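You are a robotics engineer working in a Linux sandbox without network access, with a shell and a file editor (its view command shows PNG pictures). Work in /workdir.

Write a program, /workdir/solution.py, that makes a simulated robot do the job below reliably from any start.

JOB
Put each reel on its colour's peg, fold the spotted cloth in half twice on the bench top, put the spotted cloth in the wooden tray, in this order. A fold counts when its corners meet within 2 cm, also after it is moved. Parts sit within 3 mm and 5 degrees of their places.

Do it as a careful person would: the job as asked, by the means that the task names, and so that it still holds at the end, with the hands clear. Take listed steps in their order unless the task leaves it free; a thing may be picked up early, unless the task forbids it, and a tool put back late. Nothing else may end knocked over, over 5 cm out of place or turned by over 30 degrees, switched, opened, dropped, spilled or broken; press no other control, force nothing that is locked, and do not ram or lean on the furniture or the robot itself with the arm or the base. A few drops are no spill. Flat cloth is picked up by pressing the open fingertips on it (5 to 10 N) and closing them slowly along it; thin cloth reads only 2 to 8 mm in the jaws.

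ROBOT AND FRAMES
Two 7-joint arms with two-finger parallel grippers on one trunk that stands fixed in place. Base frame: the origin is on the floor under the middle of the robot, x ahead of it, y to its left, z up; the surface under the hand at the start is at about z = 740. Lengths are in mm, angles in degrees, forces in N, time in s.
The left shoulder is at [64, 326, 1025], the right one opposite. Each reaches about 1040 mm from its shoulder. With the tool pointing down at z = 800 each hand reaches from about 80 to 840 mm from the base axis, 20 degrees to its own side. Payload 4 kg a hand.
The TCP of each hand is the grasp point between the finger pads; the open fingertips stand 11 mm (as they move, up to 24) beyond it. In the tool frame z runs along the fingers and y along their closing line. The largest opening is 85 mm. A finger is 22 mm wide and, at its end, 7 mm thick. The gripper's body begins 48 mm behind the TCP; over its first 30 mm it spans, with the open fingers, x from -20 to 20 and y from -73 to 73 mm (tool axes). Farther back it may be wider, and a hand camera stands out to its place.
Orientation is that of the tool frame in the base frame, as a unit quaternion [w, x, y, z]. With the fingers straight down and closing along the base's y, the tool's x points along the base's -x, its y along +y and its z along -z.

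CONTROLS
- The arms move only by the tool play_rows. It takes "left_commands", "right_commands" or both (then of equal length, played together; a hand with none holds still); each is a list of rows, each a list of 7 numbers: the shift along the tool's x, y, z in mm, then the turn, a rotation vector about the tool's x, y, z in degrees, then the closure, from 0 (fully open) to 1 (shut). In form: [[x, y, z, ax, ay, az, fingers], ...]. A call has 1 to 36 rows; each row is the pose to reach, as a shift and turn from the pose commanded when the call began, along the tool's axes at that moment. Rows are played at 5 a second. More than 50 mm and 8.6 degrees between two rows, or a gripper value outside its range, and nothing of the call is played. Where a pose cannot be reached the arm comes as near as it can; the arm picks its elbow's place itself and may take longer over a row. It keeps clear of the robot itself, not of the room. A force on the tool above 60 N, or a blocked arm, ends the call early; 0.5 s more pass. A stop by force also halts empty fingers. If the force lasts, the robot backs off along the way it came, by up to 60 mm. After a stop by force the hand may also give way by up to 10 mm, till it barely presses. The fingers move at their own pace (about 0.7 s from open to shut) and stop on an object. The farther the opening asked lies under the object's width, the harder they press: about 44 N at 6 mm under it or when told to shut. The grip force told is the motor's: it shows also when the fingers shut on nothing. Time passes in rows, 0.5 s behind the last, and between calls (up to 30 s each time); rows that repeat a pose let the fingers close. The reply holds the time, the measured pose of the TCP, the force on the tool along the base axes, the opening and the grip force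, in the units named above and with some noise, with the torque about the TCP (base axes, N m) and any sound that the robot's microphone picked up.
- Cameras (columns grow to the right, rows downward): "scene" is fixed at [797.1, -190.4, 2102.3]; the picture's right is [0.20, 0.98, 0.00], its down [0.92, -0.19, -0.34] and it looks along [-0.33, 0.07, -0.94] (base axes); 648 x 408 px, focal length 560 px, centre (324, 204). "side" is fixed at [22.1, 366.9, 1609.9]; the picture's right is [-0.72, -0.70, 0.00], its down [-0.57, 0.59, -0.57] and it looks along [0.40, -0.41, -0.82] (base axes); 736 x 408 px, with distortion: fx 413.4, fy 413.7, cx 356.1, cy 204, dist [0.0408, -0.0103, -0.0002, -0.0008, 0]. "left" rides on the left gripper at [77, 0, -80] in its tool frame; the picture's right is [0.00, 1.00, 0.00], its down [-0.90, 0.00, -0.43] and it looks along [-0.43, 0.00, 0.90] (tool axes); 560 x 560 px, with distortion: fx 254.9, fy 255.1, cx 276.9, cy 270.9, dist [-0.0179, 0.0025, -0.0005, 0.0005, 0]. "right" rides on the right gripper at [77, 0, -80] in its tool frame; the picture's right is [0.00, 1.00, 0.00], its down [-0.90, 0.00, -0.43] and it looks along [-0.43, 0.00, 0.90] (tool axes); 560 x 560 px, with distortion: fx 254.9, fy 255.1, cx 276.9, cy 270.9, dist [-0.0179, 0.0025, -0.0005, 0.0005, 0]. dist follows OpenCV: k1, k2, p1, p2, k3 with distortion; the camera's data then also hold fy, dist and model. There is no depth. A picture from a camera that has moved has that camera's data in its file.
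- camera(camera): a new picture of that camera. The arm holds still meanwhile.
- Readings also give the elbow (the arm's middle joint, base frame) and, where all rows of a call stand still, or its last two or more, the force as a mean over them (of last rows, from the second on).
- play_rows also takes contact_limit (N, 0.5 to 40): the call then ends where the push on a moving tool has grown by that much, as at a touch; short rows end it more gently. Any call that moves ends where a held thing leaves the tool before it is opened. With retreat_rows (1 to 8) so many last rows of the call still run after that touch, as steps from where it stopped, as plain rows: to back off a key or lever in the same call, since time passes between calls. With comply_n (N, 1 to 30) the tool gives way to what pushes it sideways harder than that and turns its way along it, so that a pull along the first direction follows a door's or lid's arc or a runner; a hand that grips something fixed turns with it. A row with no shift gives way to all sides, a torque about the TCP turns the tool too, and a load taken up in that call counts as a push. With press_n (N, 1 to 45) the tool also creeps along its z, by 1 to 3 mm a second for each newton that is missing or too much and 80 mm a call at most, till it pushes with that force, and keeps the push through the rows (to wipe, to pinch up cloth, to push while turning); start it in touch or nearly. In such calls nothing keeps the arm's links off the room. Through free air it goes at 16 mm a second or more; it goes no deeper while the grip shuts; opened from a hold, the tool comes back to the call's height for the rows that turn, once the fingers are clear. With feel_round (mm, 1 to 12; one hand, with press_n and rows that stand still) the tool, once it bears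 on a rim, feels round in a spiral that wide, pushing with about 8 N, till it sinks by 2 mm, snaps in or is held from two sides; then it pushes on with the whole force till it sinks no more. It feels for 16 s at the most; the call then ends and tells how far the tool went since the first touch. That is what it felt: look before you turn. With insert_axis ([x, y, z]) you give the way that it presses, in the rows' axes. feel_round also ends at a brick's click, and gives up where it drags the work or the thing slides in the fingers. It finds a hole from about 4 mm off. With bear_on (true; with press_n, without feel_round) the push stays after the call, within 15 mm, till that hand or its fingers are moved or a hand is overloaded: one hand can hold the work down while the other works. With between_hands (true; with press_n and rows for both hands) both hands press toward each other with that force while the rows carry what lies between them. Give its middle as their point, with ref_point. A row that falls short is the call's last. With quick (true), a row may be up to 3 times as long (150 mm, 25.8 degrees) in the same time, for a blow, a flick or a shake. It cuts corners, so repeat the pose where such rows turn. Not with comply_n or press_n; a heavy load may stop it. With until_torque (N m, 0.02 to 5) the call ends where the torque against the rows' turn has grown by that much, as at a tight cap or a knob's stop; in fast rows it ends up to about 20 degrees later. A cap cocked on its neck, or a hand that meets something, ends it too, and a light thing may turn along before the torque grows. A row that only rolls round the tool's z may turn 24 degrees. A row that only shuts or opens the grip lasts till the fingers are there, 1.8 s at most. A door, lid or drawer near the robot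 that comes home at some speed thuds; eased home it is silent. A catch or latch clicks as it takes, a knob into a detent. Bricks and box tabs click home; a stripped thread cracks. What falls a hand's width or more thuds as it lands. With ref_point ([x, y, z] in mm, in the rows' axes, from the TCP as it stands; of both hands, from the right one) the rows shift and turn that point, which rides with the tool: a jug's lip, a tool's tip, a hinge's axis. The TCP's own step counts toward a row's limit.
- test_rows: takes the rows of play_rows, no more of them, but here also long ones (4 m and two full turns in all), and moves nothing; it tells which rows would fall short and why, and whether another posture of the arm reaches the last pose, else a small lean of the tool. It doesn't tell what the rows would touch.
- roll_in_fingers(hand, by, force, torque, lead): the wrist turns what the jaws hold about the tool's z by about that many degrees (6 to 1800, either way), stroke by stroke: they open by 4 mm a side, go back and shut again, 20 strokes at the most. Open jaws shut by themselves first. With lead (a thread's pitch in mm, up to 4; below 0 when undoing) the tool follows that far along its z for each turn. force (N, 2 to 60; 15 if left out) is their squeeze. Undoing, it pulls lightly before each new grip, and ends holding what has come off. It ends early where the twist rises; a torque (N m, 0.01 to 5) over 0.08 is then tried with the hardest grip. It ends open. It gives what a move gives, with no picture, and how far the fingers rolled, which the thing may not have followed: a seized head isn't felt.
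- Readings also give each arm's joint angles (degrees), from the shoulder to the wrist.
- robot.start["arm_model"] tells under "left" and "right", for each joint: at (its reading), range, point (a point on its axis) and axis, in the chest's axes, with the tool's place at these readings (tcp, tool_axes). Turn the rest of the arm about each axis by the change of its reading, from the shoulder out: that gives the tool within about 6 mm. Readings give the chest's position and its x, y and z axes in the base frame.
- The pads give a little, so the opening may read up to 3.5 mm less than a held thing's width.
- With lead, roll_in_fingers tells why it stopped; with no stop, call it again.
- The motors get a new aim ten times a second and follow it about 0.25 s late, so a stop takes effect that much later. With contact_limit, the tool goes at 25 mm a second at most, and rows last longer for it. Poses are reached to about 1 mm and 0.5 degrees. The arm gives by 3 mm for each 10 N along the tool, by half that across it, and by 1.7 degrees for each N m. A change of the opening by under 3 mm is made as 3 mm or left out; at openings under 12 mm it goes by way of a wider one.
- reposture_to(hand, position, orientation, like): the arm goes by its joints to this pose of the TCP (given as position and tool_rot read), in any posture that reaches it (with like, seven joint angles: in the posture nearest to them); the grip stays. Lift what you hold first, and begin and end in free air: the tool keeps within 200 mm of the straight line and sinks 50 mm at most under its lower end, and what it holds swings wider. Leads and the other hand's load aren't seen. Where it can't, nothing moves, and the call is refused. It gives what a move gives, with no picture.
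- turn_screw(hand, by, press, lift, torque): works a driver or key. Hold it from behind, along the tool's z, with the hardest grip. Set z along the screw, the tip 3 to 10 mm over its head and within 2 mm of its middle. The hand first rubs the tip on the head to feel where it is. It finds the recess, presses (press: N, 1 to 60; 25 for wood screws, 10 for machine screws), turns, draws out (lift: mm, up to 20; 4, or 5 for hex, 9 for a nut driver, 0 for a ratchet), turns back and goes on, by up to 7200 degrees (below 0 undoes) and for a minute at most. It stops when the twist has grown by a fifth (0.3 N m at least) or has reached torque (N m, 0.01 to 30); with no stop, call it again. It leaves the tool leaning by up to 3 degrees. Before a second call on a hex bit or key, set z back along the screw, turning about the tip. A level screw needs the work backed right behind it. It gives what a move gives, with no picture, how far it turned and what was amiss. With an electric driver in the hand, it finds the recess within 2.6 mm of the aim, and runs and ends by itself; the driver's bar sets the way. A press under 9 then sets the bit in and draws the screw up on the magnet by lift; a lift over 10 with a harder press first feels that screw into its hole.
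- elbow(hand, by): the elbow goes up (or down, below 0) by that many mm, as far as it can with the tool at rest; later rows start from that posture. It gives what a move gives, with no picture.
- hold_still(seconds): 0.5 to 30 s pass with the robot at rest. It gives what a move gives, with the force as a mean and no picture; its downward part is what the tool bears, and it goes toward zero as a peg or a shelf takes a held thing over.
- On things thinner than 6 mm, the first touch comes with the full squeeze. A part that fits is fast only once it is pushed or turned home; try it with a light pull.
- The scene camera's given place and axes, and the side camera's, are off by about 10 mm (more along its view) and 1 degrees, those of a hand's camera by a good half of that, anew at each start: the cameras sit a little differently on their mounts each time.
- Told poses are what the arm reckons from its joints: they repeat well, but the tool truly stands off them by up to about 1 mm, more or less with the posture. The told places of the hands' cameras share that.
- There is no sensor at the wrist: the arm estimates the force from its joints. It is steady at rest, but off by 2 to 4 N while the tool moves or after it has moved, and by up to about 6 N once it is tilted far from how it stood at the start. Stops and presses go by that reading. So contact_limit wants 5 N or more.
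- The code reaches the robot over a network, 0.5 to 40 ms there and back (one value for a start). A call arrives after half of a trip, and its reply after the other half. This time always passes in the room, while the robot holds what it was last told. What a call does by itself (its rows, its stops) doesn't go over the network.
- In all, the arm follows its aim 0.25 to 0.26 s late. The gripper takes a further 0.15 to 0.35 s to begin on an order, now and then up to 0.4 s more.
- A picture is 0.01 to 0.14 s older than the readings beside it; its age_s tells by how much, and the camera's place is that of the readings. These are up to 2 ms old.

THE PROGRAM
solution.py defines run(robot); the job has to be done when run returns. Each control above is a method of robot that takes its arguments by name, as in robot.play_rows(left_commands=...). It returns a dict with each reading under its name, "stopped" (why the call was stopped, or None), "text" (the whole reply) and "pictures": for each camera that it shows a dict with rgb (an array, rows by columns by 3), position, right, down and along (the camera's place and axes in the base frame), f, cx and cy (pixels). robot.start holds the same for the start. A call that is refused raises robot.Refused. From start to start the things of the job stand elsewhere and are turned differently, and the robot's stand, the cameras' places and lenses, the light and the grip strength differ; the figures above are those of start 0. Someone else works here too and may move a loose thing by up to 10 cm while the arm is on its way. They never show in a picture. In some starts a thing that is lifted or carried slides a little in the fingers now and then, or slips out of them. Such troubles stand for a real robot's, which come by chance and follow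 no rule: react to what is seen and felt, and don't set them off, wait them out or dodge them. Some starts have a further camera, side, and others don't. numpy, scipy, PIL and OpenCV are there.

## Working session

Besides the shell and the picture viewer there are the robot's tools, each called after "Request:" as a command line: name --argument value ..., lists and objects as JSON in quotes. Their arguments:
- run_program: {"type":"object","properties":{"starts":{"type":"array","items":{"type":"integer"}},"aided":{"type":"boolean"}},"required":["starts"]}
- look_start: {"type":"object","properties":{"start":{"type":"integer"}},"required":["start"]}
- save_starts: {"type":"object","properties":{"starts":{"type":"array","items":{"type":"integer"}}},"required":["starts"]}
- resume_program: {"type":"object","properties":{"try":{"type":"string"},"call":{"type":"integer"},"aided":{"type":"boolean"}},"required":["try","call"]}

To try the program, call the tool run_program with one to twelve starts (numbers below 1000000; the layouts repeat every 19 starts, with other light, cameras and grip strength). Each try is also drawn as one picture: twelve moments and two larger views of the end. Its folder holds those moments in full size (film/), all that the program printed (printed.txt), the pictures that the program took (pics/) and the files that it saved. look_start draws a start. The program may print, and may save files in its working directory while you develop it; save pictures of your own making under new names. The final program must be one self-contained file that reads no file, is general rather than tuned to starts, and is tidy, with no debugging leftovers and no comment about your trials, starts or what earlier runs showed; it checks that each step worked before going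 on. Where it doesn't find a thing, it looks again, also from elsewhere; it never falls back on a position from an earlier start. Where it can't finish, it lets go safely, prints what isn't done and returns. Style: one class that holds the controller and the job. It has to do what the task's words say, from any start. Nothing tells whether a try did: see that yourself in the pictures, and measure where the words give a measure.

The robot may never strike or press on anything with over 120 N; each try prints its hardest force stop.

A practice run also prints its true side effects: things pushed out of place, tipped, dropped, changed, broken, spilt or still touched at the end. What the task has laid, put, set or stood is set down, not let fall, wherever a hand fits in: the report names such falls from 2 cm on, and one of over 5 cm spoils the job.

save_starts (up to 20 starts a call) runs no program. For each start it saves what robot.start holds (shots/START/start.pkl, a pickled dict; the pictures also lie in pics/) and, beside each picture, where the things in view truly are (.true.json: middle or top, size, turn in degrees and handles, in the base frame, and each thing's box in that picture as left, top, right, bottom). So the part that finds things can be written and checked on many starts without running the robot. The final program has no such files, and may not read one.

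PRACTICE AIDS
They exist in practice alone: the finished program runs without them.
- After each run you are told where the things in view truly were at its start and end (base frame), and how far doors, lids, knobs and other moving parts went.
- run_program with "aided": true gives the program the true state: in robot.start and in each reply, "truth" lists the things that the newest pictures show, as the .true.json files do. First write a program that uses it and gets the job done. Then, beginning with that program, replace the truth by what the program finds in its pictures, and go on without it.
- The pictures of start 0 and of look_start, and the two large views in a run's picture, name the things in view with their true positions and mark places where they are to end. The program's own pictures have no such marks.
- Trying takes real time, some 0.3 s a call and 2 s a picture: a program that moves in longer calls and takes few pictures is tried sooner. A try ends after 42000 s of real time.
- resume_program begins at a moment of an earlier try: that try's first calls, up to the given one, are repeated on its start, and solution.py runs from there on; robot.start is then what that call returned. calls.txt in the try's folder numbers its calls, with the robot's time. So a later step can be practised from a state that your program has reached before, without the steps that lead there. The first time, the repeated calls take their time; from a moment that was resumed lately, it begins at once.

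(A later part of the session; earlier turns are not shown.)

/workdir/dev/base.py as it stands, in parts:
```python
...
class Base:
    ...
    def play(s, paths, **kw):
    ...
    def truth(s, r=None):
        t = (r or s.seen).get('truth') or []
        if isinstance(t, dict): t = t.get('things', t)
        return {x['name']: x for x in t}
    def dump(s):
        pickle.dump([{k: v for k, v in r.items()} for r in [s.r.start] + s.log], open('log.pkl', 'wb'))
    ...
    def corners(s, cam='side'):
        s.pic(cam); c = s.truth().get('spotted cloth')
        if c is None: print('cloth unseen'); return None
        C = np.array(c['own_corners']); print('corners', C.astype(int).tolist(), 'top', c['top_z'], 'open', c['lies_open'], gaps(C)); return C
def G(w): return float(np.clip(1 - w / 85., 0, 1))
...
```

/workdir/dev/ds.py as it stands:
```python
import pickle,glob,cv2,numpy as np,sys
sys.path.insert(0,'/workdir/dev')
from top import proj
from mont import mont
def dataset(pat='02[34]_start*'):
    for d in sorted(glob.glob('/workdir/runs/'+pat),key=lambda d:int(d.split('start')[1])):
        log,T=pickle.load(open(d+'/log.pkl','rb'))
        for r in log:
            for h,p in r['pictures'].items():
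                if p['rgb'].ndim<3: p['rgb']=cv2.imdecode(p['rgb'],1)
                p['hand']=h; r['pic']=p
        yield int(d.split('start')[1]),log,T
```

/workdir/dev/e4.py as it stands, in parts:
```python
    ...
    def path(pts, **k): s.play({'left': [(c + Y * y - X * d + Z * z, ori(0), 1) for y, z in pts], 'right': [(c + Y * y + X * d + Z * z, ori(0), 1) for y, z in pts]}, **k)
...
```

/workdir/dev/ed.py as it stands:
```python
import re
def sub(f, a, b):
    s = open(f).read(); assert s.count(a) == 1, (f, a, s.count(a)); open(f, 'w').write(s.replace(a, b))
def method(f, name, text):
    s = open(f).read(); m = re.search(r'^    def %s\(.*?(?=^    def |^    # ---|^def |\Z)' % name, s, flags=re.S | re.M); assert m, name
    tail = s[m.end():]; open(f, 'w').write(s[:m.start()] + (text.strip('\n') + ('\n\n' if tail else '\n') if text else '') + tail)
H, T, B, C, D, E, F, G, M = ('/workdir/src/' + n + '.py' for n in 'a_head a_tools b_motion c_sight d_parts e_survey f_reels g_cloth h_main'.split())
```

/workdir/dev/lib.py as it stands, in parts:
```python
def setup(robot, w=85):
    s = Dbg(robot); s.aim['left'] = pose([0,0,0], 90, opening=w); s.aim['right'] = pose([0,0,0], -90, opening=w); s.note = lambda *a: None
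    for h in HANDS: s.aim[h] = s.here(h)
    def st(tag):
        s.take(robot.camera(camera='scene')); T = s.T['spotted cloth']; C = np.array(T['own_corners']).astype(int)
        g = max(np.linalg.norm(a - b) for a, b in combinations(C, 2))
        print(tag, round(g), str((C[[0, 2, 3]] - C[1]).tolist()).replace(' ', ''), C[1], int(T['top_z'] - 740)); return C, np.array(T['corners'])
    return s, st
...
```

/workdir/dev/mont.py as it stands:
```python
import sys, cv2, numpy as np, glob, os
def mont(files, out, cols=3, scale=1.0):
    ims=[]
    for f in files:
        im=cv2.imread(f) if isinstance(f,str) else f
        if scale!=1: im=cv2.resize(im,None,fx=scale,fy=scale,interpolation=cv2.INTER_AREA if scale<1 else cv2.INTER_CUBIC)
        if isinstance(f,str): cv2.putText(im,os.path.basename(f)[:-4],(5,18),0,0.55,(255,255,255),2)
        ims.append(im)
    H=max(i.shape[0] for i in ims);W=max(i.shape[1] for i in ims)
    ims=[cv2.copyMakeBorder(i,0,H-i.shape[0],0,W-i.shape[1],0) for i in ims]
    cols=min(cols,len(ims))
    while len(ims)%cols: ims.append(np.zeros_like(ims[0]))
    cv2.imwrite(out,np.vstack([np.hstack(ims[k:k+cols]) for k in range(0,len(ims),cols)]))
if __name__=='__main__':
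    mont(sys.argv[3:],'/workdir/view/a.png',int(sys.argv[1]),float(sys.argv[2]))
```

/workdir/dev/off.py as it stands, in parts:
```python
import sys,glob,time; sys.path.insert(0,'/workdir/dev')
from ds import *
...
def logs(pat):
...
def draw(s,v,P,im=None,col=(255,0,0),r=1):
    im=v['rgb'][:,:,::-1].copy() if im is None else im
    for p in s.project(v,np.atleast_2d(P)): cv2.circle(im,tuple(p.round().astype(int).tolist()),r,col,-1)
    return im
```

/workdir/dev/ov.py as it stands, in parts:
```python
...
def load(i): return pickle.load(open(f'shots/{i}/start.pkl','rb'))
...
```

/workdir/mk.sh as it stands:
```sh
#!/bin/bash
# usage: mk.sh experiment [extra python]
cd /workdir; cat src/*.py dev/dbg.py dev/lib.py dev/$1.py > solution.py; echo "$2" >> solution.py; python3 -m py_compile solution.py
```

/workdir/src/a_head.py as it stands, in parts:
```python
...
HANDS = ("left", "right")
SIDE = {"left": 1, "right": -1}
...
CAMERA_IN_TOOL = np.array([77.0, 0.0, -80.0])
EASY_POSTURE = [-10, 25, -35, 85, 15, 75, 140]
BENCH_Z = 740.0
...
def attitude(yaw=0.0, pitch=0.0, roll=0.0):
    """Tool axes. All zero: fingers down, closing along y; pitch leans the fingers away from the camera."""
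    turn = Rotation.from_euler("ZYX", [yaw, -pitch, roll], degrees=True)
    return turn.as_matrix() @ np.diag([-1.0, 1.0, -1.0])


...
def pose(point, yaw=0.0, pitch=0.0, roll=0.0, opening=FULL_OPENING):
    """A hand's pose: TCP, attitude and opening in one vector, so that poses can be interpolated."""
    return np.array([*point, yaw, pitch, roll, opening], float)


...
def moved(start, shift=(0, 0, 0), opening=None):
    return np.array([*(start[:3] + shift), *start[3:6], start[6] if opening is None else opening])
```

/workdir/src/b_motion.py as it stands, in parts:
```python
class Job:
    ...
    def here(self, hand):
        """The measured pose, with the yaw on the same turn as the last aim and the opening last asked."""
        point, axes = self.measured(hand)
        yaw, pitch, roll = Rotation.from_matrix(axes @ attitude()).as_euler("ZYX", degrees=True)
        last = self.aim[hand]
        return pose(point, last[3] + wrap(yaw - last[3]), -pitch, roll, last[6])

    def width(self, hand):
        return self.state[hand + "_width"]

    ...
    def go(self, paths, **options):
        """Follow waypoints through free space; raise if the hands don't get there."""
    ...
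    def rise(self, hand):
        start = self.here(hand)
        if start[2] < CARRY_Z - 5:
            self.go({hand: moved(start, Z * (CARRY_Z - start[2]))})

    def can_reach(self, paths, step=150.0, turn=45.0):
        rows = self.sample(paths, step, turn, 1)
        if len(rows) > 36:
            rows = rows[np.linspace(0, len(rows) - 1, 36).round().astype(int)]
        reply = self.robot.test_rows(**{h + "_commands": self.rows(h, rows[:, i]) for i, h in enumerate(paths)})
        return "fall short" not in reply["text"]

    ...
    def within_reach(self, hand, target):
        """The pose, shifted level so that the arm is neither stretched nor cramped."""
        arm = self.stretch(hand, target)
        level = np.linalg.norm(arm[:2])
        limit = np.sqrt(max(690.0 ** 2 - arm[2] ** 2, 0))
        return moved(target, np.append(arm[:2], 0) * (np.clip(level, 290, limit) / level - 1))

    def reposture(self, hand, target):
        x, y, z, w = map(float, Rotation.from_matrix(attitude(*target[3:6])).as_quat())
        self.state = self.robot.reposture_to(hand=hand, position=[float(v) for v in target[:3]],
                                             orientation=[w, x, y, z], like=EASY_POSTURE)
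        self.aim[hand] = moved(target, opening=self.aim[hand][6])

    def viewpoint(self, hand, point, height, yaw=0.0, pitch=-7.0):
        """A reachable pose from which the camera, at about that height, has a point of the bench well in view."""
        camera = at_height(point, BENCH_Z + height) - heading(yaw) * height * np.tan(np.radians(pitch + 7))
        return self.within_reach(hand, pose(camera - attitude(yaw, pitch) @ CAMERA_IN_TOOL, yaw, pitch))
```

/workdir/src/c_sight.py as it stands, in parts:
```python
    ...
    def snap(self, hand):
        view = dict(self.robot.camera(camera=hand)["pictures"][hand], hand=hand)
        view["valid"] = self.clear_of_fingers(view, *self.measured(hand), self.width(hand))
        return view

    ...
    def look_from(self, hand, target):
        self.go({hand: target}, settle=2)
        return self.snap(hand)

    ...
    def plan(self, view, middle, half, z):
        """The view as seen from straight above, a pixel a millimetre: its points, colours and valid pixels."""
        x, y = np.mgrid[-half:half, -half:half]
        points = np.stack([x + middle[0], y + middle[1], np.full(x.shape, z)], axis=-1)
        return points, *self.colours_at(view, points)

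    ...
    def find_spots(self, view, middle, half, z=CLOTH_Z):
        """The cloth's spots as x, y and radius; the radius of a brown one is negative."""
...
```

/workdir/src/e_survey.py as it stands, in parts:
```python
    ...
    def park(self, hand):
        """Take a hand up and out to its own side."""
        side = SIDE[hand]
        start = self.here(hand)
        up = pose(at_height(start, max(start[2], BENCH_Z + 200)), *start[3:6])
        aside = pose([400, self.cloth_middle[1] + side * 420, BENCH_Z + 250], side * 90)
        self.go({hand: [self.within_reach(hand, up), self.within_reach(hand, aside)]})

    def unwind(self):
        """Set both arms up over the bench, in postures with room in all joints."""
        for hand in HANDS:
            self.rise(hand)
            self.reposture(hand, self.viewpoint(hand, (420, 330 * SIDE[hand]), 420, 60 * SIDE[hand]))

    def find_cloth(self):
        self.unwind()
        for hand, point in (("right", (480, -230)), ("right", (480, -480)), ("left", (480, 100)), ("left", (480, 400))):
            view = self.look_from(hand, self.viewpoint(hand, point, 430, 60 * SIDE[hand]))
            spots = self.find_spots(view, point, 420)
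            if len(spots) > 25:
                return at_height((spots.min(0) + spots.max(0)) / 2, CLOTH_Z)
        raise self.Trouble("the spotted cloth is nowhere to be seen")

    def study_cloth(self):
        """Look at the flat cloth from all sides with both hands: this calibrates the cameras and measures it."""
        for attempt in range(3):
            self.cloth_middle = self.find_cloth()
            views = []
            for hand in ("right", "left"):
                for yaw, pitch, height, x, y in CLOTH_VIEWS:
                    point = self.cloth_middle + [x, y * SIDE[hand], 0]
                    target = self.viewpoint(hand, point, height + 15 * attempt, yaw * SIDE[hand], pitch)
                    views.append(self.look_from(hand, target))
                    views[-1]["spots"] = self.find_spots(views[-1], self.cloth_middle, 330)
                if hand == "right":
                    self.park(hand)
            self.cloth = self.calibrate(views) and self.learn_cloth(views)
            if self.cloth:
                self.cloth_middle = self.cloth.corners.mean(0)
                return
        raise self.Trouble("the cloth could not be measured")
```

Request:
run_program --starts '[61,67,73,71,1,2,0,5]' --aided true

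```text
start 61: the program ran to its end; ended at 129 s after 81 calls; force stops 0; side effects: none; picture: runs/089_start61/film.png
truly, at the start (base frame, mm): red waxed thread reel middle [382.0, 173.0, 769.0], turned 170.0 degrees; yellow waxed thread reel middle [562.0, 138.0, 754.0], turned 92.0 degrees; blue waxed thread reel middle [313.0, 222.0, 754.0], turned 1.0 degrees; green waxed thread reel middle [332.0, 139.0, 769.0], turned 77.0 degrees; black waxed thread reel middle [225.0, 161.0, 760.0], turned 166.0 degrees; spotted cloth middle [420.0, -163.0, 741.0], its own corners [[348.0, 64.0, 750.0], [211.0, -265.0, 741.0], [486.0, -387.0, 741.0], [620.0, -51.0, 742.0]], 100% lying open; bench top top [585.0, -255.0, 740.0], turned -90.0 degrees; sewing tray top [352.0, -515.0, 745.0], turned -89.0 degrees; reel board middle [385.0, 100.0, 747.0], turned -90.0 degrees; reel stand middle [385.0, 57.0, 775.0], turned -89.0 degrees; wooden tray middle [352.0, -515.0, 752.0], turned -89.0 degrees
truly, at the end (base frame, mm): red waxed thread reel middle [381.0, 176.0, 769.0], turned 170.0 degrees; yellow waxed thread reel middle [562.0, 138.0, 754.0], turned 92.0 degrees; blue waxed thread reel middle [313.0, 222.0, 754.0], turned 1.0 degrees; green waxed thread reel middle [332.0, 142.0, 769.0], turned 77.0 degrees; black waxed thread reel middle [225.0, 161.0, 760.0], turned 166.0 degrees; spotted cloth middle [432.0, -203.0, 741.0], its own corners [[357.0, 25.0, 755.0], [226.0, -305.0, 741.0], [496.0, -412.0, 742.0], [629.0, -91.0, 742.0]], 100% lying open; bench top top [585.0, -255.0, 740.0], turned -90.0 degrees; sewing tray top [352.0, -515.0, 745.0], turned -89.0 degrees; wooden tray middle [352.0, -515.0, 752.0], turned -89.0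 degrees; teal t-shirt middle [579.0, -746.0, 772.0], its own corners (two of the hem, then the upper outer ends) [[492.0, -753.0, 742.0], [564.0, -741.0, 741.0], [624.0, -844.0, 741.0], [520.0, -670.0, 741.0]], the middle of its top edge [666.0, -769.0, 742.0], 21% lying open; reel board middle [385.0, 104.0, 747.0], turned -90.0 degrees
S 11 2.7 S 8 2.0 ['fold_cloth1395', 'unwind757', 'reposture421', 'call68'] []
wmin 0

start 67: the program ran to its end; ended at 297 s after 195 calls; force stops 0; side effects: none; picture: runs/089_start67/film.png
truly, at the start (base frame, mm): red waxed thread reel middle [391.0, 276.0, 754.0], turned -5.0 degrees; yellow waxed thread reel middle [325.0, 230.0, 769.0], turned -177.0 degrees; blue waxed thread reel middle [235.0, 246.0, 760.0], turned 47.0 degrees; green waxed thread reel middle [544.0, 140.0, 760.0], turned -27.0 degrees; black waxed thread reel middle [471.0, 189.0, 769.0], turned -109.0 degrees; spotted cloth middle [441.0, -107.0, 741.0], its own corners [[332.0, 105.0, 754.0], [253.0, -240.0, 741.0], [543.0, -316.0, 741.0], [621.0, 38.0, 742.0]], 100% lying open; bench top top [585.0, -205.0, 740.0], turned -90.0 degrees; sewing tray top [332.0, -463.0, 745.0], turned -89.0 degrees; reel stand middle [384.0, 134.0, 769.0], turned 91.0 degrees; reel board middle [385.0, 150.0, 747.0], turned -90.0 degrees
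truly, at the end (base frame, mm): red waxed thread reel middle [391.0, 276.0, 754.0], turned -5.0 degrees; yellow waxed thread reel middle [324.0, 238.0, 769.0], turned -177.0 degrees; blue waxed thread reel middle [231.0, 250.0, 760.0], turned 51.0 degrees; green waxed thread reel middle [544.0, 140.0, 760.0], turned -27.0 degrees; black waxed thread reel middle [470.0, 198.0, 769.0], turned -109.0 degrees; spotted cloth middle [346.0, -50.0, 745.0], its own corners [[257.0, 24.0, 744.0], [261.0, 13.0, 748.0], [252.0, 17.0, 741.0], [259.0, 18.0, 743.0]], 27% lying open; bench top top [585.0, -205.0, 740.0], turned -90.0 degrees; sewing tray top [332.0, -463.0, 745.0], turned -89.0 degrees; reel stand middle [385.0, 120.0, 771.0], turned -89.0 degrees; reel board middle [385.0, 159.0, 747.0], turned -89.0 degrees; wooden tray middle [332.0, -463.0, 752.0], turned -89.0 degrees
S 90 4.0 S 90 4.0 S 0 4.1 S 7 1.6 F1[[4,3],[5,-9]]~[9,-8] T[0,2][-1,1] e[[-1,-4],[-1,3]] G13[[-12,-3],[-5,-8],[-6,-1]]~[[-8,-9],[-16,-6],[-8,-2]] ['lay_in_tray1373', 'look_at_packet1287', 'look_down463', 'reposture421', 'call68'] []
wmin 2.0

start 73: the program ran to its end; ended at 318 s after 205 calls; force stops 0; side effects: none; picture: runs/089_start73/film.png
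truly, at the start (base frame, mm): red waxed thread reel middle [348.0, 177.0, 769.0], turned -172.0 degrees; yellow waxed thread reel middle [552.0, 195.0, 769.0], turned -90.0 degrees; blue waxed thread reel middle [261.0, 112.0, 754.0], turned -81.0 degrees; green waxed thread reel middle [359.0, 271.0, 754.0], turned -21.0 degrees; black waxed thread reel middle [427.0, 198.0, 769.0], turned 152.0 degrees; spotted cloth middle [478.0, -113.0, 741.0], its own corners [[398.0, 112.0, 750.0], [274.0, -221.0, 741.0], [552.0, -334.0, 741.0], [675.0, 7.0, 742.0]], 100% lying open; bench top top [635.0, -205.0, 740.0], turned -90.0 degrees; sewing tray top [408.0, -497.0, 745.0], turned -89.0 degrees; reel stand middle [435.0, 105.0, 775.0], turned -90.0 degrees; reel board middle [435.0, 150.0, 747.0], turned -90.0 degrees
truly, at the end (base frame, mm): red waxed thread reel middle [348.0, 178.0, 769.0], turned -172.0 degrees; yellow waxed thread reel middle [553.0, 195.0, 769.0], turned -90.0 degrees; blue waxed thread reel middle [261.0, 112.0, 754.0], turned -81.0 degrees; green waxed thread reel middle [359.0, 271.0, 754.0], turned -21.0 degrees; black waxed thread reel middle [428.0, 199.0, 769.0], turned 152.0 degrees; spotted cloth middle [406.0, -509.0, 750.0], its own corners [[320.0, -429.0, 749.0], [324.0, -443.0, 752.0], [321.0, -435.0, 746.0], [327.0, -435.0, 748.0]], 27% lying open; bench top top [635.0, -205.0, 740.0], turned -90.0 degrees; sewing tray top [408.0, -497.0, 745.0], turned -89.0 degrees; wooden tray middle [408.0, -497.0, 752.0], turned -89.0 degrees; reel board middle [435.0, 151.0, 747.0], turned -90.0 degrees; reel stand middle [435.0, 111.0, 771.0], turned -90.0 degrees; teal t-shirt middle [629.0, -696.0, 772.0], its own corners (two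 of the hem, then the upper outer ends) [[542.0, -703.0, 742.0], [614.0, -691.0, 741.0], [674.0, -794.0, 741.0], [570.0, -620.0, 741.0]], the middle of its top edge [716.0, -719.0, 742.0], 21% lying open
S 12 2.5 S 9 2.0 F1[[8,2],[9,-8]]~[5,-13] T[-2,5][-2,3] e[[0,-3],[1,3]] G14[[-13,-5],[-8,-4],[-8,2]]~[[-13,-6],[-24,1],[-11,-2]] N 2.4 3.6 G15[[-14,-4],[-8,-3],[-8,3]]~[[-44,19],[-9,-9],[41,-42]] L[-3,-15] Done.
wmin 2.4

start 71: the program ran to its end; ended at 258 s after 171 calls; force stops 0; side effects: none; picture: runs/089_start71/film.png
truly, at the start (base frame, mm): red waxed thread reel middle [488.0, 164.0, 769.0], turned 33.0 degrees; yellow waxed thread reel middle [603.0, 145.0, 769.0], turned -90.0 degrees; blue waxed thread reel middle [302.0, 131.0, 755.0], turned -88.0 degrees; green waxed thread reel middle [426.0, 145.0, 769.0], turned -90.0 degrees; black waxed thread reel middle [544.0, 145.0, 769.0], turned -90.0 degrees; spotted cloth middle [497.0, -232.0, 742.0], its own corners [[409.0, -6.0, 741.0], [297.0, -350.0, 741.0], [575.0, -438.0, 752.0], [691.0, -107.0, 742.0]], 100% lying open; bench top top [685.0, -255.0, 740.0], turned -90.0 degrees; sewing tray top [494.0, -515.0, 745.0], turned -84.0 degrees; reel board middle [485.0, 100.0, 747.0], turned -90.0 degrees; reel stand middle [485.0, 60.0, 771.0], turned -90.0 degrees; wooden tray middle [494.0, -515.0, 752.0], turned -84.0 degrees
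truly, at the end (base frame, mm): red waxed thread reel middle [488.0, 164.0, 769.0], turned 33.0 degrees; yellow waxed thread reel middle [603.0, 145.0, 769.0], turned -90.0 degrees; blue waxed thread reel middle [302.0, 131.0, 755.0], turned -88.0 degrees; green waxed thread reel middle [426.0, 145.0, 769.0], turned -90.0 degrees; black waxed thread reel middle [544.0, 145.0, 769.0], turned -90.0 degrees; spotted cloth middle [494.0, -525.0, 749.0], its own corners [[406.0, -446.0, 749.0], [410.0, -460.0, 752.0], [407.0, -452.0, 746.0], [413.0, -453.0, 748.0]], 27% lying open; bench top top [685.0, -255.0, 740.0], turned -90.0 degrees; sewing tray top [494.0, -515.0, 745.0], turned -84.0 degrees; wooden tray middle [494.0, -515.0, 752.0], turned -84.0 degrees; reel board middle [485.0, 100.0, 747.0], turned -90.0 degrees; reel stand middle [485.0, 60.0, 771.0], turned -90.0 degrees; teal t-shirt middle [679.0, -746.0, 772.0], its own corners (two of the hem, then the upper outer ends) [[592.0, -753.0, 742.0], [664.0, -741.0, 741.0], [724.0, -844.0, 741.0], [620.0, -670.0, 741.0]], the middle of its top edge [766.0, -769.0, 742.0], 21% lying open
F1[[8,3],[7,-10]]~[5,-5] T[-4,2][-2,0] e[[-1,-2],[0,5]] G14[[-13,-5],[-9,-4],[-8,2]]~[[-1,-6],[-24,3],[-23,8]] N 2.8 3.7 G15[[-14,-4],[-8,-3],[-7,3]]~[[-27,10],[-12,-1],[17,-25]] L[3,-12] Done.
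wmin 1.9

start 1: the program ran to its end; ended at 271 s after 172 calls; force stops 0; side effects: none; picture: runs/089_start1/film.png
truly, at the start (base frame, mm): red waxed thread reel middle [313.0, 4.0, 754.0], turned -89.0 degrees; yellow waxed thread reel middle [478.0, 118.0, 769.0], turned -160.0 degrees; blue waxed thread reel middle [329.0, 127.0, 760.0], turned -171.0 degrees; green waxed thread reel middle [423.0, 154.0, 764.0], turned 129.0 degrees; black waxed thread reel middle [534.0, 74.0, 769.0], turned -113.0 degrees; spotted cloth middle [568.0, -244.0, 741.0], its own corners [[479.0, -20.0, 757.0], [368.0, -361.0, 741.0], [650.0, -462.0, 741.0], [761.0, -118.0, 742.0]], 100% lying open; bench top top [685.0, -305.0, 740.0], turned -90.0 degrees; sewing tray top [491.0, -572.0, 745.0], turned -90.0 degrees; reel stand middle [485.0, 10.0, 771.0], turned -90.0 degrees; reel board middle [485.0, 50.0, 747.0], turned -90.0 degrees; wooden tray middle [491.0, -572.0, 752.0], turned -90.0 degrees
truly, at the end (base frame, mm): red waxed thread reel middle [313.0, 4.0, 754.0], turned -89.0 degrees; yellow waxed thread reel middle [478.0, 118.0, 769.0], turned -160.0 degrees; blue waxed thread reel middle [329.0, 127.0, 760.0], turned -171.0 degrees; green waxed thread reel middle [423.0, 154.0, 764.0], turned 129.0 degrees; black waxed thread reel middle [534.0, 74.0, 769.0], turned -113.0 degrees; spotted cloth middle [491.0, -582.0, 750.0], its own corners [[410.0, -497.0, 749.0], [414.0, -508.0, 752.0], [404.0, -507.0, 746.0], [414.0, -506.0, 748.0]], 28% lying open; bench top top [685.0, -305.0, 740.0], turned -90.0 degrees; sewing tray top [491.0, -572.0, 745.0], turned -90.0 degrees; wooden tray middle [491.0, -572.0, 752.0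], turned -90.0 degrees; reel board middle [485.0, 50.0, 747.0], turned -90.0 degrees; reel stand middle [485.0, 10.0, 771.0], turned -90.0 degrees; teal t-shirt middle [679.0, -796.0, 772.0], its own corners (two of the hem, then the upper outer ends) [[592.0, -803.0, 742.0], [664.0, -791.0, 741.0], [725.0, -894.0, 741.0], [620.0, -720.0, 741.0]], the middle of its top edge [766.0, -819.0, 742.0], 21% lying open
F1[[5,4],[7,-20]]~[-4,13] T[6,-1][4,-3] e[[2,-6],[1,6]] G14[[-9,-7],[-2,-12],[-4,-1]]~[[-5,-3],[-13,-7],[-8,-7]] N 2.4 3.6 G12[[-11,-5],[0,-10],[-2,0]]~[[-13,9],[-1,-15],[13,-16]] L[6,-12] Done.
wmin 2.4

start 2: the program ran to its end; ended at 262 s after 174 calls; force stops 0; side effects: none; picture: runs/089_start2/film.png
truly, at the start (base frame, mm): red waxed thread reel middle [485.0, 145.0, 769.0], turned -90.0 degrees; yellow waxed thread reel middle [603.0, 145.0, 769.0], turned -90.0 degrees; blue waxed thread reel middle [363.0, 168.0, 769.0], turned 83.0 degrees; green waxed thread reel middle [375.0, 111.0, 769.0], turned -101.0 degrees; black waxed thread reel middle [437.0, 156.0, 769.0], turned -53.0 degrees; spotted cloth middle [536.0, -180.0, 741.0], its own corners [[422.0, 33.0, 756.0], [350.0, -319.0, 741.0], [641.0, -385.0, 741.0], [714.0, -32.0, 742.0]], 100% lying open; bench top top [685.0, -255.0, 740.0], turned -90.0 degrees; sewing tray top [494.0, -509.0, 745.0], turned -94.0 degrees; reel stand middle [485.0, 60.0, 771.0], turned -90.0 degrees; reel board middle [485.0, 100.0, 747.0], turned -90.0 degrees; wooden tray middle [494.0, -509.0, 752.0], turned -94.0 degrees
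truly, at the end (base frame, mm): red waxed thread reel middle [485.0, 145.0, 769.0], turned -90.0 degrees; yellow waxed thread reel middle [603.0, 145.0, 769.0], turned -90.0 degrees; blue waxed thread reel middle [363.0, 168.0, 769.0], turned 83.0 degrees; green waxed thread reel middle [375.0, 111.0, 769.0], turned -101.0 degrees; black waxed thread reel middle [437.0, 156.0, 769.0], turned -53.0 degrees; spotted cloth middle [487.0, -522.0, 750.0], its own corners [[411.0, -434.0, 749.0], [414.0, -449.0, 752.0], [404.0, -445.0, 746.0], [410.0, -443.0, 748.0]], 27% lying open; bench top top [685.0, -255.0, 740.0], turned -90.0 degrees; sewing tray top [494.0, -509.0, 745.0], turned -94.0 degrees; wooden tray middle [494.0, -509.0, 752.0], turned -94.0 degrees; reel board middle [485.0, 100.0, 747.0], turned -90.0 degrees; reel stand middle [485.0, 60.0, 771.0], turned -90.0 degrees; teal t-shirt middle [679.0, -746.0, 772.0], its own corners (two of the hem, then the upper outer ends) [[591.0, -754.0, 742.0], [664.0, -741.0, 741.0], [724.0, -844.0, 741.0], [620.0, -670.0, 741.0]], the middle of its top edge [766.0, -769.0, 742.0], 21% lying open
F1[[6,4],[4,-6]]~[0,-11] T[-1,0][-3,-1] e[[3,-3],[1,3]] G12[[-11,-4],[-3,-7],[-5,-2]]~[[-4,-6],[-14,-7],[-10,-4]] N 2.8 4.0 G16[[-14,-5],[-3,-10],[-5,-5]]~[[-41,18],[-15,-2],[32,-39]] L[-3,-15] Done.
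wmin 2.5

start 0: the program ran to its end; ended at 201 s after 131 calls; force stops 0; side effects: none; picture: runs/089_start0/film.png
truly, at the start (base frame, mm): red waxed thread reel middle [431.0, 271.0, 769.0], turned -25.0 degrees; yellow waxed thread reel middle [553.0, 245.0, 769.0], turned -90.0 degrees; blue waxed thread reel middle [354.0, 322.0, 754.0], turned 174.0 degrees; green waxed thread reel middle [299.0, 238.0, 769.0], turned -101.0 degrees; black waxed thread reel middle [426.0, 216.0, 769.0], turned -104.0 degrees; spotted cloth middle [501.0, -94.0, 741.0], its own corners [[370.0, 112.0, 741.0], [327.0, -248.0, 741.0], [624.0, -292.0, 741.0], [667.0, 68.0, 742.0]], 100% lying open; bench top top [635.0, -155.0, 740.0], turned -90.0 degrees; sewing tray top [391.0, -423.0, 745.0], turned -95.0 degrees; reel board middle [435.0, 200.0, 747.0], turned -90.0 degrees; reel stand middle [435.0, 160.0, 771.0], turned -90.0 degrees; wooden tray middle [391.0, -423.0, 752.0], turned -95.0 degrees
truly, at the end (base frame, mm): red waxed thread reel middle [431.0, 271.0, 769.0], turned -25.0 degrees; yellow waxed thread reel middle [553.0, 245.0, 769.0], turned -90.0 degrees; blue waxed thread reel middle [354.0, 322.0, 754.0], turned 174.0 degrees; green waxed thread reel middle [299.0, 238.0, 769.0], turned -101.0 degrees; black waxed thread reel middle [426.0, 216.0, 769.0], turned -104.0 degrees; spotted cloth middle [418.0, -10.0, 745.0], its own corners [[338.0, 74.0, 744.0], [341.0, 62.0, 747.0], [330.0, 65.0, 741.0], [339.0, 66.0, 743.0]], 28% lying open; bench top top [635.0, -155.0, 740.0], turned -90.0 degrees; sewing tray top [391.0, -423.0, 745.0], turned -95.0 degrees; reel stand middle [435.0, 160.0, 771.0], turned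 -90.0 degrees; reel board middle [435.0, 200.0, 747.0], turned -90.0 degrees; wooden tray middle [391.0, -423.0, 752.0], turned -95.0 degrees
F1[[5,4],[5,-9]]~[5,-7] T[1,1][0,1] e[[3,-7],[1,2]] G13[[-11,-4],[-3,-11],[-5,-3]]~[[-9,-5],[-13,-8],[-4,-11]] ['lay_in_tray1373', 'look_at_packet1287', 'look_down463', 'reposture421', 'call68'] []
wmin 2.4

start 5: the program ran to its end; ended at 260 s after 172 calls; force stops 0; side effects: none; picture: runs/089_start5/film.png
truly, at the start (base frame, mm): red waxed thread reel middle [266.0, 134.0, 769.0], turned -95.0 degrees; yellow waxed thread reel middle [543.0, 94.0, 760.0], turned 155.0 degrees; blue waxed thread reel middle [252.0, 218.0, 755.0], turned -180.0 degrees; green waxed thread reel middle [361.0, 220.0, 754.0], turned -11.0 degrees; black waxed thread reel middle [444.0, 145.0, 769.0], turned -90.0 degrees; spotted cloth middle [450.0, -199.0, 741.0], its own corners [[318.0, 7.0, 741.0], [276.0, -354.0, 741.0], [573.0, -397.0, 741.0], [615.0, -37.0, 742.0]], 100% lying open; bench top top [585.0, -255.0, 740.0], turned -90.0 degrees; sewing tray top [329.0, -539.0, 745.0], turned -91.0 degrees; reel stand middle [385.0, 60.0, 771.0], turned -90.0 degrees; reel board middle [385.0, 100.0, 747.0], turned -90.0 degrees; wooden tray middle [329.0, -539.0, 752.0], turned -91.0 degrees
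truly, at the end (base frame, mm): red waxed thread reel middle [266.0, 134.0, 769.0], turned -95.0 degrees; yellow waxed thread reel middle [543.0, 94.0, 760.0], turned 155.0 degrees; blue waxed thread reel middle [252.0, 218.0, 755.0], turned -180.0 degrees; green waxed thread reel middle [361.0, 220.0, 754.0], turned -11.0 degrees; black waxed thread reel middle [444.0, 145.0, 769.0], turned -90.0 degrees; spotted cloth middle [331.0, -542.0, 750.0], its own corners [[253.0, -454.0, 749.0], [256.0, -466.0, 752.0], [248.0, -464.0, 746.0], [257.0, -463.0, 748.0]], 28% lying open; bench top top [585.0, -255.0, 740.0], turned -90.0 degrees; sewing tray top [329.0, -539.0, 745.0], turned -91.0 degrees; wooden tray middle [329.0, -539.0, 752.0], turned -91.0 degrees; reel board middle [385.0, 100.0, 747.0], turned -90.0 degrees; reel stand middle [385.0, 60.0, 771.0], turned -90.0 degrees; teal t-shirt middle [579.0, -746.0, 772.0], its own corners (two of the hem, then the upper outer ends) [[492.0, -753.0, 742.0], [564.0, -741.0, 741.0], [624.0, -844.0, 741.0], [520.0, -670.0, 741.0]], the middle of its top edge [666.0, -769.0, 742.0], 21% lying open
F1[[5,2],[5,-10]]~[6,-6] T[3,1][1,0] e[[2,-7],[1,2]] G12[[-10,-4],[-4,-10],[-5,-1]]~[[-9,-4],[-17,-6],[-8,-5]] N 2.3 3.6 G13[[-12,-2],[-2,-8],[-3,1]]~[[-44,92],[50,-62],[133,-68]] L[0,-17] Done.
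wmin 2.3
```

```bash
cd /workdir; for n in 61 67 0; do tail -4 runs/089_start$n/calls.txt | cut -c1-420; done; python3 - <<'EOF'
import pickle,numpy as np
I=lambda a:str(np.array(a).round().astype(int).tolist()).replace(' ','')
for n in (61,67,0):
    D=pickle.load(open(f'/workdir/runs/089_start{n}/log.pkl','rb'))
    for t in D['trace'][-5:]: print(n,t[0],round(t[3]),*[I(t[1][h][0][:6])+I(t[1][h][1]) for h in ('left','right')],t[2])
EOF
```

```text
77 117.6 s camera
78 124.2 s play_rows
79 125.4 s play_rows
80 128.8 s reposture_to
191 293.9 s test_rows
192 297.2 s play_rows
193 297.2 s camera
194 297.2 s test_rows
127 197.9 s test_rows
128 201.2 s play_rows
129 201.2 s camera
130 201.2 s test_rows
61 rise 109 [386,16,852,91,0,0][53,33,13,102,-10,46,54] [401,-577,989,-90,0,0][95,-55,80,97,54,94,74] None
61 look_from 110 [385,108,930,90,14,0][56,25,19,99,3,65,51] [401,-577,989,-90,0,0][95,-55,80,97,54,94,74] None
61 look_from 114 [386,110,931,180,14,0][53,30,37,96,-23,75,-9] [401,-577,989,-90,0,0][95,-55,80,97,54,94,74] None
61 look_from 118 [385,111,931,270,14,0][69,22,60,115,-41,58,-77] [401,-577,989,-90,0,0][95,-55,80,97,54,94,74] None
61 park 125 [400,264,990,90,0,0][35,9,29,108,-5,64,85] [401,-576,989,-90,0,0][95,-55,80,97,54,94,74] None
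67 slide_packet 286 [400,311,990,90,0,0][-37,13,-47,107,10,64,76] [350,-52,796,-178,0,0][66,37,32,115,-32,36,-11] None
67 rise 286 [400,311,990,90,0,0][-37,13,-47,107,10,64,76] [349,-52,851,-178,0,0][69,30,36,112,-26,45,-16] None
67 look_from 290 [400,311,990,90,0,0][-37,13,-47,107,10,64,76] [341,-495,1052,-180,-7,0][55,-16,74,109,14,70,15] None
67 look_from 294 [400,311,990,90,0,0][-37,13,-47,107,10,64,76] [385,-548,1052,-91,-7,0][91,-46,82,90,38,95,82] None
67 look_from 297 [400,311,990,90,0,0][-37,13,-47,107,10,64,76] [347,-119,890,-90,-7,0][159,-32,111,122,35,46,22] None
0 slide_packet 190 [400,346,989,90,0,0][-42,13,-47,108,10,64,81] [421,-10,792,-185,0,0][78,57,64,100,-58,62,1] None
0 rise 191 [400,346,989,90,0,0][-42,13,-47,108,10,64,81] [421,-10,852,-185,0,0][80,52,68,97,-52,68,-3] None
0 look_from 194 [400,346,989,90,0,0][-42,13,-47,108,10,64,81] [368,-440,1050,-180,-7,0][81,8,116,109,-12,70,38] None
0 look_from 198 [400,346,989,90,0,0][-42,13,-47,108,10,64,81] [434,-507,1052,-90,-7,0][102,-33,103,87,25,85,92] None
0 look_from 201 [400,346,989,90,0,0][-42,13,-47,108,10,64,81] [420,-77,891,-90,-7,0][172,-36,125,106,31,51,31] None
```

```bash
cd /workdir; cat > dev/x_a2.py <<'EOF'
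def run(robot):
    s, st = setup(robot); h = 'right'; J = lambda: print(I(s.here(h)[:6]), I(s.state[h + '_joint angles']), I(s.state[h + '_elbow']))
    def tr(t):
        try: s.reposture(h, t)
        except robot.Refused as e: print('REF', str(e)[:300])
        J()
    J(); tr(s.viewpoint(h, (420, -330), 420, -60))
    if s.state[h + '_joint angles'][1] > 0: return
    home = pose([410, -330, 1000], -90)
    print(s.play({h: home})); J()
    s.state = robot.elbow(hand=h, by=300); J(); print(s.state['text'][:200])
    tr(home)
EOF
./mk.sh x_a2
```

```text
(no output)
```

Request:
resume_program --try "089_start61" --call 80

```text
start 61: the program ran to its end; ended at 140 s after 4 calls; force stops 0; side effects: none; picture: runs/090_start61/film.png
truly, at the start (base frame, mm): red waxed thread reel middle [382.0, 173.0, 769.0], turned 170.0 degrees; yellow waxed thread reel middle [562.0, 138.0, 754.0], turned 92.0 degrees; blue waxed thread reel middle [313.0, 222.0, 754.0], turned 1.0 degrees; green waxed thread reel middle [332.0, 139.0, 769.0], turned 77.0 degrees; black waxed thread reel middle [225.0, 161.0, 760.0], turned 166.0 degrees; spotted cloth middle [420.0, -163.0, 741.0], its own corners [[348.0, 64.0, 750.0], [211.0, -265.0, 741.0], [486.0, -387.0, 741.0], [620.0, -51.0, 742.0]], 100% lying open; bench top top [585.0, -255.0, 740.0], turned -90.0 degrees; sewing tray top [352.0, -515.0, 745.0], turned -89.0 degrees; reel board middle [385.0, 100.0, 747.0], turned -90.0 degrees; reel stand middle [385.0, 57.0, 775.0], turned -89.0 degrees; wooden tray middle [352.0, -515.0, 752.0], turned -89.0 degrees
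truly, at the end (base frame, mm): red waxed thread reel middle [381.0, 176.0, 769.0], turned 170.0 degrees; yellow waxed thread reel middle [562.0, 138.0, 754.0], turned 92.0 degrees; blue waxed thread reel middle [313.0, 222.0, 754.0], turned 1.0 degrees; green waxed thread reel middle [332.0, 142.0, 769.0], turned 77.0 degrees; black waxed thread reel middle [225.0, 161.0, 760.0], turned 166.0 degrees; spotted cloth middle [432.0, -203.0, 741.0], its own corners [[357.0, 25.0, 755.0], [226.0, -305.0, 741.0], [496.0, -412.0, 742.0], [629.0, -91.0, 742.0]], 100% lying open; bench top top [585.0, -255.0, 740.0], turned -90.0 degrees; sewing tray top [352.0, -515.0, 745.0], turned -89.0 degrees; wooden tray middle [352.0, -515.0, 752.0], turned -89.0 degrees; reel board middle [385.0, 104.0, 747.0], turned -90.0 degrees
[401,-576,989,-90,0,0] [95,-55,80,97,54,94,74] [101,-668,1273]
REF it found no way there; nothing moved
[401,-576,989,-90,0,0] [95,-55,80,97,54,94,74] [101,-668,1273]
None
[410,-332,1000,-90,0,0] [118,-41,82,108,40,82,44] [198,-561,1348]
[410,-332,1000,-90,0,0] [126,-15,117,107,14,67,77] [131,-404,1433]
clock: 133.6
left_position: [453.7, 387.5, 1071.4]
left_tool_rot: [-0.052, -0.5, 0.864, -0.031]
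left_force: [0.0, 0.4, 0.5]
left_ft_torque: [-0.03, -0.06, 0.07]
left_width: 85.1
left_grip_force: 0.1
l
[410,-331,1000,-90,0,0] [2,9,3,106,-1,65,91] [124,-333,1441]
```

Request:
resume_program --try "089_start0" --call 128

```text
start 0: the program ran to its end; ended at 210 s after 1 calls; force stops 0; side effects: none; picture: runs/091_start0/film.png
truly, at the start (base frame, mm): red waxed thread reel middle [431.0, 271.0, 769.0], turned -25.0 degrees; yellow waxed thread reel middle [553.0, 245.0, 769.0], turned -90.0 degrees; blue waxed thread reel middle [354.0, 322.0, 754.0], turned 174.0 degrees; green waxed thread reel middle [299.0, 238.0, 769.0], turned -101.0 degrees; black waxed thread reel middle [426.0, 216.0, 769.0], turned -104.0 degrees; spotted cloth middle [501.0, -94.0, 741.0], its own corners [[370.0, 112.0, 741.0], [327.0, -248.0, 741.0], [624.0, -292.0, 741.0], [667.0, 68.0, 742.0]], 100% lying open; bench top top [635.0, -155.0, 740.0], turned -90.0 degrees; sewing tray top [391.0, -423.0, 745.0], turned -95.0 degrees; reel board middle [435.0, 200.0, 747.0], turned -90.0 degrees; reel stand middle [435.0, 160.0, 771.0], turned -90.0 degrees; wooden tray middle [391.0, -423.0, 752.0], turned -95.0 degrees
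truly, at the end (base frame, mm): red waxed thread reel middle [431.0, 271.0, 769.0], turned -25.0 degrees; yellow waxed thread reel middle [553.0, 245.0, 769.0], turned -90.0 degrees; blue waxed thread reel middle [354.0, 322.0, 754.0], turned 174.0 degrees; green waxed thread reel middle [299.0, 238.0, 769.0], turned -101.0 degrees; black waxed thread reel middle [426.0, 216.0, 769.0], turned -104.0 degrees; spotted cloth middle [418.0, -10.0, 745.0], its own corners [[338.0, 74.0, 744.0], [341.0, 62.0, 747.0], [330.0, 65.0, 741.0], [339.0, 66.0, 743.0]], 28% lying open; bench top top [635.0, -155.0, 740.0], turned -90.0 degrees; sewing tray top [391.0, -423.0, 745.0], turned -95.0 degrees; reel board middle [435.0, 200.0, 747.0], turned -90.0 degrees; reel stand middle [435.0, 160.0, 771.0], turned -90.0 degrees; wooden tray middle [391.0, -423.0, 752.0], turned -95.0 degrees; teal t-shirt middle [629.0, -646.0, 772.0], its own corners (two of the hem, then the upper outer ends) [[541.0, -654.0, 742.0], [614.0, -641.0, 741.0], [674.0, -744.0, 741.0], [570.0, -570.0, 741.0]], the middle of its top edge [716.0, -669.0, 742.0], 21% lying open
[420,-77,891,-90,-7,0] [172,-36,125,106,31,51,31] [303,-350,1368]
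[454,-388,1071,-60,-7,0] [-23,16,-14,84,-1,85,129] [165,-380,1429]
```

```bash
cd /workdir; cat > /tmp/e2.py <<'EOF'
import sys; sys.path.insert(0,'/workdir/dev')
from ed import *
method(B,'reposture','''
    def unwind(self, hand):
        """Bring an arm into a posture with room in all joints. With the elbow over the shoulder, it swings least."""
        home = pose(self.shoulder[hand] + [350, 0, -25], SIDE[hand] * 90)
        self.rise(hand)
        self.play({hand: home})
        self.robot.elbow(hand=hand, by=300)
        x, y, z, w = map(float, Rotation.from_matrix(attitude(*home[3:6])).as_quat())
        self.state = self.robot.reposture_to(hand=hand, position=[float(v) for v in home[:3]],
                                             orientation=[w, x, y, z], like=EASY_POSTURE)
        self.aim[hand] = home

    def travel(self, hand, target):
        """Take an empty hand to a pose high over the bench, without winding its arm up."""
        self.rise(hand)
        if not self.can_reach({hand: target}):
            self.unwind(hand)
        self.go({hand: target}, settle=2)
        swing, tilt = self.state[hand + "_joint angles"][:2]
        if tilt < 0 and abs(swing) > 40:
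            self.unwind(hand)
            self.go({hand: target}, settle=2)
''')
method(C,'look_down','''
    def look_at(self, hand, point, height, yaw, pitch=-7.0):
        self.travel(hand, self.viewpoint(hand, point, height, yaw, pitch))
        return self.snap(hand)

    def look_down(self, hand, point, height, yaws, pitch=-7.0):
        """Views of a point of the bench from several sides, the nearer end of them first."""
        if abs(self.here(hand)[3] - yaws[0]) > abs(self.here(hand)[3] - yaws[-1]):
            yaws = yaws[::-1]
        return [self.look_at(hand, point, height, yaw, pitch) for yaw in yaws]
''')
method(E,'unwind','')
sub(E,'''        self.unwind()
''','''        for hand in HANDS:
            self.unwind(hand)
''')
sub(E,'''            view = self.look_from(hand, self.viewpoint(hand, point, 430, 60 * SIDE[hand]))
            spots = self.find_spots(view, point, 420)
''','''            spots = self.find_spots(self.look_at(hand, point, 430, 60 * SIDE[hand]), point, 420)
''')
sub(E,'''                    target = self.viewpoint(hand, point, height + 15 * attempt, yaw * SIDE[hand], pitch)
                    views.append(self.look_from(hand, target))
''','''                    views.append(self.look_at(hand, point, height + 15 * attempt, yaw * SIDE[hand], pitch))
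''')
sub(E,'''        self.go({hand: [self.within_reach(hand, up), self.within_reach(hand, aside)]})
''','''        self.play({hand: self.within_reach(hand, up)})
        self.travel(hand, self.within_reach(hand, aside))
''')
sub(M,'''                self.unwind()
''','')
sub(H,'EASY_POSTURE = [-10, 25, -35, 85, 15, 75, 140]','EASY_POSTURE = [0, 10, 0, 105, 0, 65, 90]')
EOF
python3 /tmp/e2.py; cat > dev/t15.py <<'EOF'
import sys; sys.path.insert(0,'/workdir/dev')
from off import *
from mont import mont
a=[];b=[]
for pat in sys.argv[1:]:
  for n,s,L in logs(pat):
    k=[i for i,v in enumerate(L) if v.get('tag')=='laid']
    v=L[k[0]]; C=np.array(v['truth']['spotted cloth']['own_corners']); print(n,(C[[1,2]]-C[[0,3]])[:,:2].ravel(),C[:,1]-v['tcp'][0][1]); im=draw(s,v,C,r=2); cv2.putText(im,str(n),(15,115),0,0.9,(0,0,255),2); a.append(im[80:480,0:400])
    v=L[k[1]+1]; C=np.array(v['truth']['spotted cloth']['own_corners']); m=C.mean(0)+[0,90,0]; print(n,(C[[1,2]]-C[[0,3]])[:,:2].ravel(),C[:,1]-L[k[0]]['tcp'][0][1])
    P,rgb,valid=s.plan(v,m,200,744); im=rgb.clip(0,255).astype(np.uint8)[:,:,::-1].copy()
    for p in C: cv2.circle(im,tuple(((p[1::-1]-P[0,0,1::-1]+.5)).astype(int).tolist()),2,(255,0,0),-1)
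    b.append(im)
mont(a+b,'/workdir/view/a.png',len(a),1)
EOF
python3 dev/t15.py 089_start1 089_start2 089_start71
```

```text
1 [ 4.  4.  5. -9.] [-162.5 -158.5 -164.5 -155.5]
1 [  5.   4.   7. -20.] [-163.5 -159.5 -154.5 -134.5]
2 [ 5.  3.  4. -7.] [-166. -163. -165. -158.]
2 [ 6.  4.  4. -6.] [-164. -160. -164. -158.]
71 [ 4.  3.  5. -9.] [-162.3 -159.3 -163.3 -154.3]
71 [  8.   3.   7. -10.] [-161.3 -158.3 -167.3 -157.3]
```

View /workdir/view/a.png

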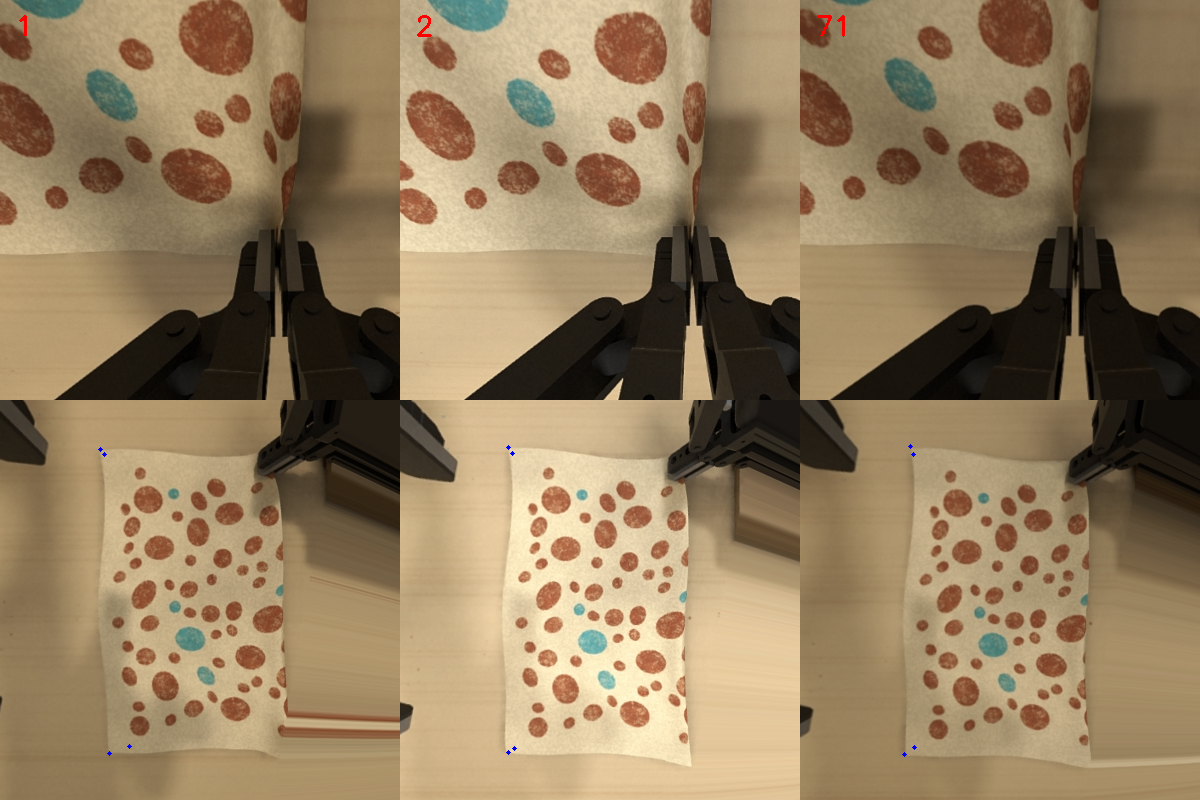

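```bash
cd /workdir; cat > dev/callno.py <<'EOF'
import sys,pickle,numpy as np
I=lambda a:str(np.array(a).round().astype(int).tolist()).replace(' ','')
d='/workdir/runs/'+sys.argv[1]; D=pickle.load(open(d+'/log.pkl','rb'))
calls=[l.split() for l in open(d+'/calls.txt') if l[0].isdigit()]
for t in D['trace']:
    if any(k in t[0] for k in sys.argv[2:]):
        c=min((c for c in calls if c[3]!='camera' and c[3]!='test_rows'),key=lambda c:abs(float(c[1])-t[3]))
        print(c[0],t[0],round(t[3],1),*[I(t[1][h][0]) for h in ('left','right')],t[2] or '')
EOF
python3 dev/callno.py 089_start1 carry_ridge let_go | head -9
```

```text
63 carry_ridge 103.4 [450,-190,939,-19,0,-25,0] [701,-287,940,-19,-1,0,0] 
64 carry_ridge 106.6 [355,-385,955,0,0,-25,0] [624,-396,957,0,0,0,0] 
65 carry_ridge 111.7 [355,-90,773,0,0,-25,0] [624,-100,775,0,0,0,0] 
68 carry_ridge 114.9 [592,-92,773,0,0,-25,0] [851,-100,773,0,26,0,0] 
69 let_go 116.3 [591,-92,773,0,0,-25,0] [851,-101,771,0,26,0,16] 
70 let_go 117.8 [592,-92,773,0,0,-25,0] [852,-86,805,0,26,0,16] 
71 let_go 119.1 [592,-92,773,0,0,-25,0] [826,-96,884,0,26,0,16] 
150 let_go 236.6 [412,-204,812,224,18,0,24] [346,-225,770,-167,-22,-50,0] 
151 let_go 237.9 [419,-212,853,224,18,0,24] [346,-225,771,-167,-22,-50,0] 
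```

```bash
cd /workdir; cat > dev/x_a3.py <<'EOF'
def run(robot):
    s, st = setup(robot, 0); s.aim['left'][3] = s.aim['right'][3] = 0
    for h in HANDS: s.aim[h] = s.here(h)
    def f1():
        C = truth(s)[0]; print(I((C[[1, 2]] - C[[0, 3]])[:, :2].ravel()), I(C[2:, 1] + 100), s.width('right'), end=' '); s.snap('right')
    f1()
    s.go({'right': moved(s.aim['right'], opening=OPEN)}, settle=1); f1()
    a = s.aim['right']
    for t in (0.5, 1, 2):
        s.go({'right': moved(a, SHIFT * t)}, step=11); f1()
    s.dump()
EOF
./mk.sh x_a3 "OPEN=16; SHIFT=Z*32+Y*15"
```

```text
(no output)
```

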